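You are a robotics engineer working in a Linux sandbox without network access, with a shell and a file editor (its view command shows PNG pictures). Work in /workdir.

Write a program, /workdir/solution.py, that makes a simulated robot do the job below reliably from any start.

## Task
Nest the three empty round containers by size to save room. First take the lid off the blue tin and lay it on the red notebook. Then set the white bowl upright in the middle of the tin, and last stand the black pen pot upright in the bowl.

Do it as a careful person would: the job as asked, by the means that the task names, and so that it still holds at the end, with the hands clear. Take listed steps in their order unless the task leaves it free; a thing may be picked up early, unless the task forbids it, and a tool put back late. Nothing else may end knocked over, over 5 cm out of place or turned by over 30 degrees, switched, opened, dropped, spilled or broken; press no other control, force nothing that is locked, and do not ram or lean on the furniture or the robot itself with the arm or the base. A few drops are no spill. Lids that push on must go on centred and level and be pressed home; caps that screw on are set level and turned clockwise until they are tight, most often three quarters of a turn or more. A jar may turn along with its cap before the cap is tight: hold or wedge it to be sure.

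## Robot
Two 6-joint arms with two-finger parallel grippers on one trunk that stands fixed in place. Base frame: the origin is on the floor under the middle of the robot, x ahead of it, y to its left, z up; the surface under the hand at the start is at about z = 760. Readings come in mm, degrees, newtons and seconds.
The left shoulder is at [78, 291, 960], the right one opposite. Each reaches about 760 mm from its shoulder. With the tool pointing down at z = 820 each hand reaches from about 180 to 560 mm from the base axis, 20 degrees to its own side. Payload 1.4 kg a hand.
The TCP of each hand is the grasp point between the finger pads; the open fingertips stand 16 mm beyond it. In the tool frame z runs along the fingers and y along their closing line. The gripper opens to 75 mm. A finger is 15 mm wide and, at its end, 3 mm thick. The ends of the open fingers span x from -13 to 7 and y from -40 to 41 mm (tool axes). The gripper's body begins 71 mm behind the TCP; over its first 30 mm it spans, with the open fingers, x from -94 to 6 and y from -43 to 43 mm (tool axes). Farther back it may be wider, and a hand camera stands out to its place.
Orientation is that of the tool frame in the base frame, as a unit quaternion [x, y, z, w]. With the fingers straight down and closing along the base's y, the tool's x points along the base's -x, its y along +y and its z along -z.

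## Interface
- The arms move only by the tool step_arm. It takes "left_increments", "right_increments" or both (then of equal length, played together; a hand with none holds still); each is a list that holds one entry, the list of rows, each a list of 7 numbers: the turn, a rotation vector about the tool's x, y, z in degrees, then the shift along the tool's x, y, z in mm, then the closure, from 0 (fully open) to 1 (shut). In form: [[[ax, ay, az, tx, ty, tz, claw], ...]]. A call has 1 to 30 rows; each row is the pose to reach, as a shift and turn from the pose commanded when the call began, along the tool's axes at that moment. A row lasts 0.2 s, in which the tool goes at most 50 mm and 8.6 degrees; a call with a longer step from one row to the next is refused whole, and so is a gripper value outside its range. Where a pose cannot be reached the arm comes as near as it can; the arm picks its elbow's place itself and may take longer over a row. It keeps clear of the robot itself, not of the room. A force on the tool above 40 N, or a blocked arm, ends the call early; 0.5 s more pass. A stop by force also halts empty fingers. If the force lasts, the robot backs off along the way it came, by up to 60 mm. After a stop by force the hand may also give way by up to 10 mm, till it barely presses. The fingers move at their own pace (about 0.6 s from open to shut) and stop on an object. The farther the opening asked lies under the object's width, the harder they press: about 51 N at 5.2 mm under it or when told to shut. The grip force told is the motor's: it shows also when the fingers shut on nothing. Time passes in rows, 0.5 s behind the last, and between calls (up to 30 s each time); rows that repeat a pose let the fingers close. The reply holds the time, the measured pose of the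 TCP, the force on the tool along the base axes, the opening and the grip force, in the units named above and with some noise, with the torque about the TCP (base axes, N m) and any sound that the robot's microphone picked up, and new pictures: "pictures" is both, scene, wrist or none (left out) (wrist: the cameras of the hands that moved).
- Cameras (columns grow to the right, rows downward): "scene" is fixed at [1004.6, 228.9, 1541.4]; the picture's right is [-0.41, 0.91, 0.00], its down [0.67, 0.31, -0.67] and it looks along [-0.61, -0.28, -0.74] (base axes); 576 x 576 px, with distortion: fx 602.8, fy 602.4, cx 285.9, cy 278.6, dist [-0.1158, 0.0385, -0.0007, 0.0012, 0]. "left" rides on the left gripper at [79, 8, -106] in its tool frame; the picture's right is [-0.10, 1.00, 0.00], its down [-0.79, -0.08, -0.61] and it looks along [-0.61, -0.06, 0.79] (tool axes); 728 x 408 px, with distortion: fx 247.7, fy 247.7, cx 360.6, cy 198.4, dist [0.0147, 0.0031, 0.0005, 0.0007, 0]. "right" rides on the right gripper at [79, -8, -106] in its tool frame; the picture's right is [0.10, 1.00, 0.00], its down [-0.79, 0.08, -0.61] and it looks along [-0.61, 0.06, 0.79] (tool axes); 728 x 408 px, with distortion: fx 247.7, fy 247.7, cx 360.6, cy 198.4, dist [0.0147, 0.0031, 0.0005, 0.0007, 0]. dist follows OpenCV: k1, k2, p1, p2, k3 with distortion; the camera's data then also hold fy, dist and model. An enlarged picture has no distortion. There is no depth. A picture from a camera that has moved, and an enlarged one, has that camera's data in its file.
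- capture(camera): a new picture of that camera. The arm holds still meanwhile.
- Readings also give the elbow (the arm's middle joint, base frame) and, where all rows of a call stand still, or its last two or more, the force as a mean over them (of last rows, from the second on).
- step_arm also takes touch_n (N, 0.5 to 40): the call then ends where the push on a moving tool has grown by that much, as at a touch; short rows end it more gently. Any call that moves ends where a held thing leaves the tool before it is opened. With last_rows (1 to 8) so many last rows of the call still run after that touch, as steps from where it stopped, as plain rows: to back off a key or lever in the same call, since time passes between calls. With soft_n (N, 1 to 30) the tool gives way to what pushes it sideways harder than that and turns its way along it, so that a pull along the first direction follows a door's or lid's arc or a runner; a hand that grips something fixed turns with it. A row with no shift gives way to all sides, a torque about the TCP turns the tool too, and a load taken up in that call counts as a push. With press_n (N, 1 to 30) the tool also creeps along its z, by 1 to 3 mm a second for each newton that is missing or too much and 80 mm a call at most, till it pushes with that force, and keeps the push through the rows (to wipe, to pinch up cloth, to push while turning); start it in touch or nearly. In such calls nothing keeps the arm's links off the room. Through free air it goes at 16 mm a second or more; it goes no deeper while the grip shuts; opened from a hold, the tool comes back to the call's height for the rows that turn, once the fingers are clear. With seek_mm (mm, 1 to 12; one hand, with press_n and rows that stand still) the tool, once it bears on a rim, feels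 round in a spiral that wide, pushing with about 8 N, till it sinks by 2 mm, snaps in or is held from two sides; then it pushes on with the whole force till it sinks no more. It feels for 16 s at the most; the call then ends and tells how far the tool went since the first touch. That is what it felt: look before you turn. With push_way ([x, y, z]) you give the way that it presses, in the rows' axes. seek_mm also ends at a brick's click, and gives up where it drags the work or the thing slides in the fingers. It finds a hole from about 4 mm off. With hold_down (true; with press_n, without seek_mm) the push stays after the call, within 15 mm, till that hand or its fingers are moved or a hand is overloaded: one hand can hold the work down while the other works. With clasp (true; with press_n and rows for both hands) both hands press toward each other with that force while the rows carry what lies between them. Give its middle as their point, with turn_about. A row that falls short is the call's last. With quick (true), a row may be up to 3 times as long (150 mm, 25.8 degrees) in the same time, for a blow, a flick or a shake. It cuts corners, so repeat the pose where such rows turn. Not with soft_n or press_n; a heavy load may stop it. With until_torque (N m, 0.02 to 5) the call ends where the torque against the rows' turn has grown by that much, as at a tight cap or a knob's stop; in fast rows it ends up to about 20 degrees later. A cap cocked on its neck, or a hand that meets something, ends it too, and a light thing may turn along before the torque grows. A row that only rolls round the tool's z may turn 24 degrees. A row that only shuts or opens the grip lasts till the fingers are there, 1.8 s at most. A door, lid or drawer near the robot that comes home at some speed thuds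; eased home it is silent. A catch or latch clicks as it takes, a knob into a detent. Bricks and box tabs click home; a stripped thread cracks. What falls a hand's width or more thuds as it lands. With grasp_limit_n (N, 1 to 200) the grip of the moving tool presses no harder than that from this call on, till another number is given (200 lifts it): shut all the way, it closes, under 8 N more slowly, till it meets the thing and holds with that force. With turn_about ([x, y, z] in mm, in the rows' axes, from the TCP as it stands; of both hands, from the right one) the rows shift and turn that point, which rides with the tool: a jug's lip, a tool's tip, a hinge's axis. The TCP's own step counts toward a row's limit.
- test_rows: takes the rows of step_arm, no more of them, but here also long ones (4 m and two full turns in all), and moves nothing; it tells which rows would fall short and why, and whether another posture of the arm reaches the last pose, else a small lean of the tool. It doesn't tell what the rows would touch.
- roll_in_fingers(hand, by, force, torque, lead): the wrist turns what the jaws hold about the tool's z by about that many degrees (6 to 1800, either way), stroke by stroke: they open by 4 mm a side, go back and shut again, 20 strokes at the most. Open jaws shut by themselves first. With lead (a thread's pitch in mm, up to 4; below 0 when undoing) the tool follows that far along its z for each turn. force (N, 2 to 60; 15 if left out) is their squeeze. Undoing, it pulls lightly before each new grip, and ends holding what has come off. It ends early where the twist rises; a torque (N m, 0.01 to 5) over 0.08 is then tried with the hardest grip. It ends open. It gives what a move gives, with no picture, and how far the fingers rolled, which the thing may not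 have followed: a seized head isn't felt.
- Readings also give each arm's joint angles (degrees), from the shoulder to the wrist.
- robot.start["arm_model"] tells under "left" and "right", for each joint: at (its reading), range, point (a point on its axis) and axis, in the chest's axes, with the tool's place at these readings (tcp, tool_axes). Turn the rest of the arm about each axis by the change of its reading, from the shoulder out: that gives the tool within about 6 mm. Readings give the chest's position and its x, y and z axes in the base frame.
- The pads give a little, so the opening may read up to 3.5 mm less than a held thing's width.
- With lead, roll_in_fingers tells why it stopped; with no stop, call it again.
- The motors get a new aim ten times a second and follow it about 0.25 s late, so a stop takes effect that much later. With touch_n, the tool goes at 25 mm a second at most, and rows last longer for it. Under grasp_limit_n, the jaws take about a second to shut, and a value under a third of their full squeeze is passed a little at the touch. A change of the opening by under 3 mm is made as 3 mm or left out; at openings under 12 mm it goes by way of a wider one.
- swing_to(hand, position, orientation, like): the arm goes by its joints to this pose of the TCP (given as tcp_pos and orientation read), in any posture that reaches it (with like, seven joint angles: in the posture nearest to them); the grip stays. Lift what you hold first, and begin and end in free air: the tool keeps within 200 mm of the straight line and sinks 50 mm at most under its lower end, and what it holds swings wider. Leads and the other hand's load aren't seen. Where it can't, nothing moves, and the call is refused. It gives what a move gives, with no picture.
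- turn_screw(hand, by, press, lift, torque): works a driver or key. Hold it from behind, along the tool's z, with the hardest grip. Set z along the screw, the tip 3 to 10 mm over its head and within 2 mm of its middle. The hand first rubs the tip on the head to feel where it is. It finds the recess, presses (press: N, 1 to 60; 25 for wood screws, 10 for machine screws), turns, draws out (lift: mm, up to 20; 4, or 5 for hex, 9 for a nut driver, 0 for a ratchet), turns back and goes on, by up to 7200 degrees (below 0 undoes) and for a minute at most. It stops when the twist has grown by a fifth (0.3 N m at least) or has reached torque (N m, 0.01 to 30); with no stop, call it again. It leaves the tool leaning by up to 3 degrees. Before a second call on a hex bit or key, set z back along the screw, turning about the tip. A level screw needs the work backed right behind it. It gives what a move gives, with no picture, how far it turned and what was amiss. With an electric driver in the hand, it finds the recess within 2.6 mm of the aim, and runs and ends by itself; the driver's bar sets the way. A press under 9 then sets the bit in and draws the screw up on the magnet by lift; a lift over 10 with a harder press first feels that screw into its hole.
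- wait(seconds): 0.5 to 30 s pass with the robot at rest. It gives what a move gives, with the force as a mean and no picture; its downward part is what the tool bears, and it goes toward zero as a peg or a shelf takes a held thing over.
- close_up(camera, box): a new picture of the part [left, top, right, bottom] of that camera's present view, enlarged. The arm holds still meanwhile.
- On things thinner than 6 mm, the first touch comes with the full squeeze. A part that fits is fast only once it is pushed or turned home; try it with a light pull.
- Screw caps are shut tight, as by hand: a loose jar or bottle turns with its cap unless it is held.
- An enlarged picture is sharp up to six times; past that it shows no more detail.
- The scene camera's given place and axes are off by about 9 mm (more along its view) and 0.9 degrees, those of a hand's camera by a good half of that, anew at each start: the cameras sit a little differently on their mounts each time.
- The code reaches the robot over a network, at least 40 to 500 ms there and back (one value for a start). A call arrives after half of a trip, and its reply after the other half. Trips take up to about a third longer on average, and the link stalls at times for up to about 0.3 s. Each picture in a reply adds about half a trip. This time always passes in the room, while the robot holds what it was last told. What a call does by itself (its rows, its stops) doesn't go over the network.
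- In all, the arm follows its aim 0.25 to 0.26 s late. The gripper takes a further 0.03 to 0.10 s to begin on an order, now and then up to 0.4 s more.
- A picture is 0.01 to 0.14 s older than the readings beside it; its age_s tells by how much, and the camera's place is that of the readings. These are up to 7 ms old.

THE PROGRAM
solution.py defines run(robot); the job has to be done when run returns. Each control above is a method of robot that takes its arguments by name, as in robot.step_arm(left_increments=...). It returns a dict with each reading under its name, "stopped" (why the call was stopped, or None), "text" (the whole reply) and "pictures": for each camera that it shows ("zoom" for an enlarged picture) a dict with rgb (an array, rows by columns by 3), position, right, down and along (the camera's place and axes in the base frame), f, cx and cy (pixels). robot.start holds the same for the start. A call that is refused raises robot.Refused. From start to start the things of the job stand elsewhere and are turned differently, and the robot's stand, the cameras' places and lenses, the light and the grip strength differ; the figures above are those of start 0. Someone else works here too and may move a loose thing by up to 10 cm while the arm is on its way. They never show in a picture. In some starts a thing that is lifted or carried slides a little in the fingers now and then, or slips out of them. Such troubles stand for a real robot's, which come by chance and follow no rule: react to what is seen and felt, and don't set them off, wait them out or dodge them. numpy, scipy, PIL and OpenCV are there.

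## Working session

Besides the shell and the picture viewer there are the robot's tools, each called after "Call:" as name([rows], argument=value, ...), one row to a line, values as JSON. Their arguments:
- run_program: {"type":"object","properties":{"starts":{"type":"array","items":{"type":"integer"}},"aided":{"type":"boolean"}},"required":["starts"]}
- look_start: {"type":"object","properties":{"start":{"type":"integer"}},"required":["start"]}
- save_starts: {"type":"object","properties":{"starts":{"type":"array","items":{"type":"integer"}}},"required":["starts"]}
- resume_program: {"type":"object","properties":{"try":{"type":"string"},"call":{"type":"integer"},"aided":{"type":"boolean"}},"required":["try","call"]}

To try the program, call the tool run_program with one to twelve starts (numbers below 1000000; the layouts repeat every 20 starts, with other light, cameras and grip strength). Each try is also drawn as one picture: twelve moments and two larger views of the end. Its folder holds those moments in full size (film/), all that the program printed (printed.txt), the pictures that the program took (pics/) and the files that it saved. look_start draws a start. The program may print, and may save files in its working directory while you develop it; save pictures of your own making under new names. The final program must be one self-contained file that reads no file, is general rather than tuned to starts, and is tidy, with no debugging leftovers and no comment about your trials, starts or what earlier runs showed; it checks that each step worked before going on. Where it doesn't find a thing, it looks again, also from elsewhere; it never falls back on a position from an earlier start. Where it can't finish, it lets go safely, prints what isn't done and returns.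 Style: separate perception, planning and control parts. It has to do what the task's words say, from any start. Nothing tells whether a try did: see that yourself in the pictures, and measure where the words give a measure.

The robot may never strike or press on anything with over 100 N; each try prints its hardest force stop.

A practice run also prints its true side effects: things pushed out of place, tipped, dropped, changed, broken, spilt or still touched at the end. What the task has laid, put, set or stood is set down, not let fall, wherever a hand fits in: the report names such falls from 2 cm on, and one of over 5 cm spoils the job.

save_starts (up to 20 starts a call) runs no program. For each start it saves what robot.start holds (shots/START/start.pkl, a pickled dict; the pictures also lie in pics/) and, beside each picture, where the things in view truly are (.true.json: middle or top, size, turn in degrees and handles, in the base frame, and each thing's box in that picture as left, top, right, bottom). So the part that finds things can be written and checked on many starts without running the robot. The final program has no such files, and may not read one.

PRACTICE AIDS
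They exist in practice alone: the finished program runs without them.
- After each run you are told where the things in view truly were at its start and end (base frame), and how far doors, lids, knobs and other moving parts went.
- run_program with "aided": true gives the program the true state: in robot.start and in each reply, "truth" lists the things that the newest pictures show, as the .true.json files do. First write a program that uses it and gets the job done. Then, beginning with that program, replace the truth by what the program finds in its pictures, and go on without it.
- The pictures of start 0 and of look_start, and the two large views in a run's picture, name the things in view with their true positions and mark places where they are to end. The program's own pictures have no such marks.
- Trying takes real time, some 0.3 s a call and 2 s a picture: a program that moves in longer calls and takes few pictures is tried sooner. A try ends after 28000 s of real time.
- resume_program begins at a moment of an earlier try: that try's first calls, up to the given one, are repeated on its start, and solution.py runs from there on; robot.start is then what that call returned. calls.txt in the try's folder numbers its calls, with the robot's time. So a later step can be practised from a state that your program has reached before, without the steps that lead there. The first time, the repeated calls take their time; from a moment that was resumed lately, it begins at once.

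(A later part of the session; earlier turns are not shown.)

```bash
cd /workdir && cat src/d_plan.py src/e_ctrl.py
```

```text
FINGER_OUTLINE = np.array([(7.0, -70.0), (7.0, 16.0), (-6.0, 16.0), (-50.0, -36.0)])
FINGER_BALLS = np.array([(x, side * y, z, radius) for side in (-1, 1) for x, y, z, radius in (
    (0, 18, 9, 9), (-8, 20, -14, 16), (-14, 26, -45, 22), (-45, 26, -52, 20), (-76, 28, -67, 19))], float)
BODY_BALLS = np.array([(-17, -22, -82, 26), (-17, 22, -82, 26), (-71, -22, -82, 26), (-71, 22, -82, 26),
                       (-44, 0, -115, 38), (-44, 0, -160, 40),
                       (10, 0, -122, 12), (35, 0, -121, 12), (60, 0, -120, 14), (86, 0, -115, 24)], float)
TOOL_BALLS = np.vstack([FINGER_BALLS, BODY_BALLS])
FINGERS_DOWN = turn(Y, 180.0)


def carried_balls(thing, hold):
    """Small balls, in the tool frame, over the surface of a held thing."""
    points = thing.surface(hold)
    return np.c_[points, np.full(len(points), 3.0)]


def arm_balls(kinematics, tool):
    """Balls, in the base frame, that cover an arm from its elbow to its fingertips."""
    elbow, forearm, wrist, _ = kinematics.frames(kinematics.joints(tool))
    links = [place(elbow) + share * (place(forearm) - place(elbow)) for share in np.linspace(0, 1, 7)]
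    links += [place(wrist), place(wrist) + 55.0 * wrist[..., :3, 2]]
    centres = np.concatenate([transform(tool, TOOL_BALLS[:, :3]), np.stack(links, -2)], -2)
    return centres, np.r_[TOOL_BALLS[:, 3], np.full(len(links), 45.0)]


class Obstacles:
    """The table, the robot's own stand and the things, each as a footprint with a top."""

    PLATE_FRONT, PLATE_SIDE, PLATE_TOP = 186.0, 432.0, 877.0
    COLUMNS = [(60.0, y, 55.0, 1400.0) for y in (-300.0, 0.0, 300.0)]

    def __init__(self, poses):
        discs = list(self.COLUMNS)
        for thing, pose in poses.items():
            points = thing.surface(pose)
            middle = (points[:, :2].min(0) + points[:, :2].max(0)) / 2
            discs.append((*middle, length(points[:, :2] - middle).max(), points[:, 2].max()))
        self.discs = np.array(discs)
        self.tops = np.r_[self.discs[:, 3], self.PLATE_TOP, TABLE_Z]

    def gaps(self, points):
        """The level distances from the points to each footprint; the table's comes last."""
        discs = np.maximum(length(points[..., None, :2] - self.discs[:, :2]) - self.discs[:, 2], 0.0)
        plate = np.hypot(np.maximum(points[..., 0] - self.PLATE_FRONT, 0.0),
                         np.maximum(np.abs(points[..., 1]) - self.PLATE_SIDE, 0.0))[..., None]
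        return np.concatenate([discs, plate, np.zeros_like(plate)], -1)

    def clearance(self, tools, balls):
        points = transform(tools, balls[:, :3])
        above = np.maximum(points[..., 2:] - self.tops, 0.0)
        return (np.hypot(self.gaps(points), above) - balls[:, 3:]).min((-1, -2))

    def lift(self, tools, balls, margin):
        """How far each tool pose has to rise for the balls to pass with that margin."""
        points = transform(tools, balls[:, :3])
        margins = np.r_[np.full(len(self.discs), margin), margin / 3, margin]
        room = (balls[:, 3:] + margins) ** 2 - self.gaps(points) ** 2
        rise = self.tops + np.sqrt(np.maximum(room, 0.0)) - points[..., 2:]
        return np.where(room > 0, rise, 0.0).max((-1, -2)).clip(0.0)


@dataclass(frozen=True)
class Pinch:
    """Where a thing is taken: its wall or knob goes between the finger pads, which may fall short by play."""
    radius: float
    height: float
    flare: float
    depth: float
    flat_depth: float
    opening: float
    release: float
    play: float
    tilts: tuple

    def tool(self, side, tilt):
        """The tool's pose in the thing's frame; tilt leans it about the closing line."""
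        leaning = turn(Y, -tilt) @ FINGERS_DOWN
        steps = np.linspace(0, 1, 100)[:, None, None]
        edge = (FINGER_OUTLINE[:-1] + steps * np.diff(FINGER_OUTLINE, axis=0)).reshape(-1, 2)
        ahead, _, up = transform(leaning, np.insert(edge, 1, 0.0, axis=1)).T
        depth = self.depth + (self.flat_depth - self.depth) * (tilt / 70.0) ** 2
        level = up.min() + depth
        span = ahead[up <= level]
        return (pose_of((0.0, side * self.radius, self.height)) @ turn(X, -side * self.flare)
                @ pose_of((-(span.min() + span.max()) / 2, 0.0, -level)) @ leaning)


PINCHES = {
    LID: Pinch(0.0, 30.5, 0.0, 10.0, 10.0, opening=50.0, release=42.0, play=3.0,
               tilts=(0, 8, 15, 22, 30, 40, 50, 60)),
    BOWL: Pinch(73.0, 67.0, 16.0, 18.0, 17.0, opening=45.0, release=22.0, play=10.0,
                tilts=(-20, -10, 0, 10, 20, 30, 37, 44, 51, 58, 65)),
    POT: Pinch(39.5, 96.5, 0.0, 20.0, 14.0, opening=40.0, release=26.0, play=6.0,
               tilts=(-30, -15, 0, 10, 20, 30, 35, 40, 45, 50, 55, 60, 64, 68, 72, 76)),
}


def goal_of(thing, poses):
    """Where the thing belongs, given where its seat is."""
    seat = poses[SEATS[thing]]
    if thing is LID:
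        return pose_of(np.maximum(place(seat), (Obstacles.PLATE_FRONT + 102.0, -np.inf, NOTEBOOK_TOP)))
    return pose_of(place(seat) + SEAT_HEIGHTS[thing] * Z)


def is_in_place(thing, poses):
    pose, goal = poses[thing], goal_of(thing, poses)
    return (level_distance(pose, goal) < (30.0 if thing is LID else 10.0)
            and abs(place(pose)[2] - place(goal)[2]) < 7.0 and lean(pose) < 6.0)


def apart_from(poses, pose):
    """The things other than those that stand at that pose, or under it."""
    return {thing: other for thing, other in poses.items() if level_distance(other, pose) > 45.0}


def spare_spots(thing, near, poses, ground):
    """Free places for the thing, first those near that pose and among points known to be on the table."""
    points = np.vstack([grid(TABLE_REACH, 25.0) + TABLE_MIDDLE, ground]) * (1.0, 1.0, 0.0) + TABLE_Z * Z
    points = points[Obstacles(without(poses, thing)).gaps(points)[:, :-1].min(1) > max(thing.wall)[0] + 15.0]
    hull = cv2.convexHull(np.float32(ground)[:, :2].copy())
    outside = np.array([max(-cv2.pointPolygonTest(hull, (float(x), float(y)), True), 0.0) for x, y, _ in points])
    return pose_of(points[np.argsort(length(points - place(near)) + 12.0 * outside)[:25]])


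def standing_off(tool, up, back, axis=Z):
    """The tool drawn off a thing with that axis: up between the finger pads, and back."""
    closing = tool[..., :3, 1]
    return moved(tool, up * unit(axis - (closing @ axis)[..., None] * closing) - back * tool[..., :3, 2])


@dataclass(frozen=True)
class Grasp:
    hand: str
    tool: np.ndarray
    cost: float

    def is_like(self, other):
        step = inverse(self.tool) @ other.tool
        return self.hand == other.hand and length(place(step)) < 15.0 and length(turn_vector(step)) < 10.0


class Planner:
    """Chooses hands, grasps and ways from the poses of the things."""

    HEADINGS = turn(Z, np.arange(0.0, 360.0, 7.5))
    NOD = pose_of((79.0, 0.0, -106.0)) @ turn(Y, 8.0) @ pose_of((-79.0, 0.0, 106.0))
    MARGIN = 32.0

    def __init__(self, start):
        self.arms = {hand: Kinematics(hand, start) for hand in HANDS}
        self.eye = np.asarray(start["pictures"]["scene"]["position"], float)

    @classmethod
    def stations(cls, tool, axis):
        """Where the hand stops to look on its way to a thing with that axis: from afar, and from close by."""
        return standing_off(tool, 40.0, 85.0, axis) @ cls.NOD, standing_off(tool, 36.0, 4.0, axis)

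    def _strain(self, hand, tools, stations, thing, pose, poses, leeway=0.0):
        """The cost of working from these tool poses, by way of the stations; infinite where it can't be done."""
        arm = self.arms[hand]
        slack = arm.slack(np.stack([tools, *stations])).min(0)
        clear = np.minimum(Obstacles(apart_from(poses, pose)).clearance(tools, FINGER_BALLS),
                           Obstacles(poses).clearance(tools, BODY_BALLS))
        touches = Obstacles(without(poses, thing)).clearance(tools, FINGER_BALLS) < -leeway
        joints = arm.joints(tools)
        cost = (6.0 * np.exp(-np.maximum(slack, 0.0) / 6.0) + 6.0 * np.exp(-np.maximum(clear, 0.0) / 10.0)
                + (joints[..., 4] / 70.0) ** 2 + 0.3 * (joints[..., 5] / 100.0) ** 2)
        return np.where((slack > 0.5) & (clear > 3.0 - leeway) & ~touches, cost, np.inf)

    def _hidden(self, hand, tools, points):
        """The share of the points that the arm would hide from the scene camera."""
        centres, radii = arm_balls(self.arms[hand], tools)
        offsets = centres - self.eye
        along = offsets @ unit(points - self.eye).T
        return (np.sum(offsets ** 2, -1)[..., None] - along ** 2 < radii[:, None] ** 2).any(-2).mean(-1)

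    def _setting_down(self, hand, thing, tool, goal, poses, leeway=0.0):
        """The tool's poses with the thing at the goal, one for each heading, and their costs."""
        tools, others = goal @ self.HEADINGS @ tool, without(poses, thing)
        entry = Obstacles(others).lift(goal, carried_balls(thing, np.eye(4)), self.MARGIN)
        cost = self._strain(hand, tools, [moved(tools, max(entry, 45.0) * Z)], thing, goal, others, leeway)
        rim = transform(goal, revolve([max(thing.wall)], 16)[:, 0])
        return tools, cost + 5.0 * self._hidden(hand, tools, rim) ** 2

    def grasps(self, thing, poses, goal):
        """Grasps that also serve for setting the thing down at the goal, the best first."""
        pinch, found = PINCHES[thing], []
        for hand, arm in self.arms.items():
            for side in (-1, 1) if pinch.radius else (1,):
                for tilt in pinch.tilts:
                    tool = pinch.tool(side, tilt)
                    picks = poses[thing] @ self.HEADINGS @ tool
                    stations = *self.stations(picks, poses[thing][:3, 2]), moved(picks, 30.0 * Z)
                    picking = self._strain(hand, picks, stations, thing, poses[thing], poses)
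                    if not np.isfinite(picking).any():
                        continue
                    spots, setting = self._setting_down(hand, thing, tool, goal, poses)
                    travel = arm.joints(picks)[:, None, 3:] - arm.joints(spots)[None, :, 3:]
                    cost = picking + (setting + (length(travel) / 100.0) ** 2).min(1)
                    best = int(np.argmin(cost))
                    if np.isfinite(cost[best]):
                        found.append(Grasp(hand, picks[best], cost[best] + (tilt / 30.0) ** 2))
        return sorted(found, key=lambda grasp: grasp.cost)

    def carry(self, hand, thing, hold, tool, goal, poses):
        """The way that takes a held thing from that tool pose to over the goal, or None."""
        arm = self.arms[hand]
        spots, cost = self._setting_down(hand, thing, inverse(hold), goal, poses, leeway=9.0)
        cost = cost + (length((arm.joints(spots) - arm.joints(tool))[:, 3:]) / 100.0) ** 2
        for index in np.argsort(cost)[:min(6, np.isfinite(cost).sum())]:
            way = self.route(hand, tool, spots[index], without(poses, thing), carried_balls(thing, hold))
            if way is not None:
                return way
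        return None

    def route(self, hand, first, last, poses, load=None):
        """Tool poses from first to last, as high as it takes to pass over what is in the way."""
        arm, obstacles = self.arms[hand], Obstacles(poses)
        balls = TOOL_BALLS if load is None else np.vstack([TOOL_BALLS, load])
        shares = np.linspace(0.0, 1.0, 41)
        straight = blend(first, last, shares)
        across = unit(np.cross(Z, place(last) - place(first)))
        arch = np.sin(np.pi * shares)[:, None] * across
        ways = [(moved(straight, bow * arch), abs(bow) / 5.0) for bow in (0, -50, 50, -100, 100)]
        start, end = arm.joints(first), arm.joints(last)
        ways.append((arm.pose(start + shares[:, None] * (end - start)), -10.0 if load is None else 60.0))
        least = min(arm.slack(first), arm.slack(last), 0.5) - 1.5
        best, best_cost = None, np.inf
        for way, cost in ways:
            run = np.r_[0.0, np.cumsum(np.maximum(length(np.diff(place(way), axis=0)), 2.0))]
            ramp, low = 0.7 * np.maximum(np.abs(run[:, None] - run) - 25.0, 0.0), way
            for _ in range(3):
                rise = (obstacles.lift(way, balls, self.MARGIN) - ramp).max(1).clip(0.0)
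                way = arm.drawn_in(moved(way, rise[:, None] * Z))
            detour = length(place(way) - place(low))
            cost += detour.mean() + 5.0 * level_distance(way, low).max()
            sound = (arm.slack(way).min() >= least and np.abs(np.diff(arm.joints(way), axis=0)).max() < 25.0
                     and detour.max() < 250.0 and obstacles.lift(way, balls, self.MARGIN / 2).max() < 3.0)
            if sound and cost < best_cost:
                best, best_cost = way, cost
        return best


# ======================================================================================
# Control
# ======================================================================================

def eased(rows):
    """Shares of a way, one for each row, that start and end gently."""
    return (1 - np.cos(np.pi * np.arange(1, rows + 1) / rows)) / 2


class Arm:
    """Moves one arm along poses, making up for the sag and the friction of its soft joints."""

    FRICTION = np.array([0.16, 0.52, 0.4, 0.3, 0.28, 0.26])
    DOWNWARD = np.array([0.0, 1.0, 1.0, -1.0, 0.0, 0.0])
    FULL_OPENING = 75.0
    ROWS = 28

    def __init__(self, robot, kinematics):
        self.robot, self.kinematics, self.hand = robot, kinematics, kinematics.hand
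        self.nominal = Kinematics(self.hand, robot.start)
        self._read(robot.start)
        self.aim, self.opening = self.reading, self.width
        self.way = np.zeros(6)
        self.bear()

    @property
    def pose(self):
        """Where the tool truly is, as far as that is known."""
        return self.kinematics.pose(self.joints)

    @property
    def holds_something(self):
        return self.opening == 0.0 and 1.0 < self.width < 26.0

    def bear(self, newtons=0.0, point=np.zeros(3)):
        """From now on, reckon with that weight at that point of the tool frame."""
        self.burden, self.trim = (newtons, point), np.zeros(6)

    def _read(self, reply):
        self.reply = reply
        self.reading = pose_of(reply[f"{self.hand}_tcp_pos"],
                               Rotation.from_quat(reply[f"{self.hand}_orientation"]).as_matrix())
        self.joints = self.nominal.joints(self.reading)
        self.width = float(reply[f"{self.hand}_gripper_width"])

    def _aim_for(self, joints):
        """The pose to command for the joints to come to those angles."""
        return self.nominal.pose(joints + self.trim + self.way * self.FRICTION - self.nominal.sag(joints, *self.burden))

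    def _paced(self, aims):
        """The same aims, with more between them where a step would be too long for one row."""
        paced, before = [], self.aim
        for aim in aims:
            step = inverse(before) @ aim
            count = int(max(length(place(step)) / 46.0, length(turn_vector(step)) / 8.0)) + 1
            paced += list(blend(before, aim, np.arange(1, count + 1) / count))
            before = aim
        return paced

    def _send(self, aims):
        aims = self._paced(aims)
        closure = float(np.clip(1.0 - self.opening / self.FULL_OPENING, 0.0, 1.0))
        for part in np.array_split(aims, (len(aims) - 1) // self.ROWS + 1):
            steps = inverse(self.aim) @ part
            rows = np.c_[turn_vector(steps), place(steps), np.full(len(steps), closure)].tolist()
            try:
                self._read(self.robot.step_arm(**{f"{self.hand}_increments": [rows]}))
            except self.robot.Refused as refusal:
                raise Setback(f"a move of the {self.hand} arm was refused: {refusal}") from refusal
            self.aim = part[-1]
            due = self.nominal.pose(self.nominal.joints(self.aim) + self.nominal.sag(self.joints, *self.burden))
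            fell_short = "out of reach" in self.reply["text"] or length(place(self.reading) - place(due)) > 40.0
            if self.reply["stopped"] or fell_short:
                reason = self.reply["stopped"] or "it fell short"
                self.take_up_again()
                raise Setback(f"the {self.hand} arm stopped: {reason}")

    def take_up_again(self):
        """After a stop or a slip the commanded pose is unknown: command the pose that was read."""
        self.bear(*self.burden if self.holds_something else ())
        self.way = np.zeros(6)
        self.aim = self._aim_for(self.joints)
        try:
            self._read(self.robot.swing_to(
                hand=self.hand, position=place(self.aim).tolist(),
                orientation=Rotation.from_matrix(self.aim[:3, :3]).as_quat().tolist(),
                like=list(self.reply[f"{self.hand}_joint angles"])))
        except self.robot.Refused:
            self.aim = self.reading

    def _play(self, poses):
        joints = np.vstack([self.joints, self.kinematics.joints(self.kinematics.drawn_in(poses))])
        aims = []
        for before, after in zip(joints[:-1], joints[1:]):
            self.way = np.clip(self.way + (after - before) / 0.12, -1.0, 1.0)
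            aims.append(self._aim_for(after))
        self._send(aims + aims[-1:])

    def _run_up(self, joints):
        """Come to those angles anew from a little above, since the joints stick and slip in small moves."""
        self.way = np.where(self.DOWNWARD, self.DOWNWARD, np.clip((joints - self.joints) / 0.12, -1.0, 1.0))
        above, aim = self._aim_for(joints - self.DOWNWARD * (0.8 + 2 * self.FRICTION)), self._aim_for(joints)
        self._send([*blend(self.aim, above, eased(4)), above, *blend(above, aim, eased(8))])
        self.trim = np.clip(self.trim + 0.65 * self.nominal.damped(joints, joints - self.joints), -1.2, 1.2)

    def follow(self, poses, speed=30.0):
        """Go through the poses, easing in and out; speed is the longest step of a row."""
        poses = np.concatenate([self.pose[None], np.reshape(poses, (-1, 4, 4))])
        steps = inverse(poses[:-1]) @ poses[1:]
        bends = np.abs(np.diff(self.kinematics.joints(poses), axis=0)).max(1)
        effort = np.max([length(place(steps)), 5.5 * length(turn_vector(steps)), 6.0 * bends], 0) / speed
        run = np.r_[0.0, np.cumsum(effort + 1e-6)]
        calls = int(run[-1] * np.pi / 2 / (self.ROWS - 4)) + 1
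        shares = eased(int(run[-1] * np.pi / 2 / calls) + 2)
        for call in range(calls):
            at = np.interp((call + shares) / calls * run[-1], run, np.arange(len(run)))
            index = np.minimum(at.astype(int), len(steps) - 1)
            self._play(np.array([blend(poses[i], poses[i + 1], share) for i, share in zip(index, at - index)]))

    def distance_to(self, pose):
        """How far the tool is from the pose; a degree counts as 2 mm."""
        miss = inverse(pose) @ self.pose
        return max(length(place(miss)), 2.0 * length(turn_vector(miss)))

    def settle(self, pose, speed, within):
        """Go to the pose and correct what the readings say is still missing, asking less each time."""
        pose = self.kinematics.drawn_in(pose)
        if self.distance_to(pose) > 7.0:
            self.follow(pose, speed)
        for leniency in (0.0, 0.0, 0.5, 1.0, 1.5, 2.0, 2.5):
            if self.distance_to(pose) > within + leniency:
                self._run_up(self.kinematics.joints(pose))

    def set_fingers(self, opening):
        self.opening = opening
        self._send([self.aim] * 4)

    def unload(self):
        """Let the load sink onto what is under it, so that nothing springs when the fingers open."""
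        self.bear()
        self.way = np.zeros(6)
        for _ in range(4):
            before = self.reading
            self._send(blend(self.aim, before, [0.3, 0.7, 1.0, 1.0]))
            if length(place(self.reading) - place(before)) < 1.5:
                break

    def learn(self, thing, relative, known, noise, afresh=False):
        """Take in that a thing, seen so relative to the tool, has the known pose."""
        self.kinematics.learn(self.joints, thing, relative, known, noise, afresh)
```

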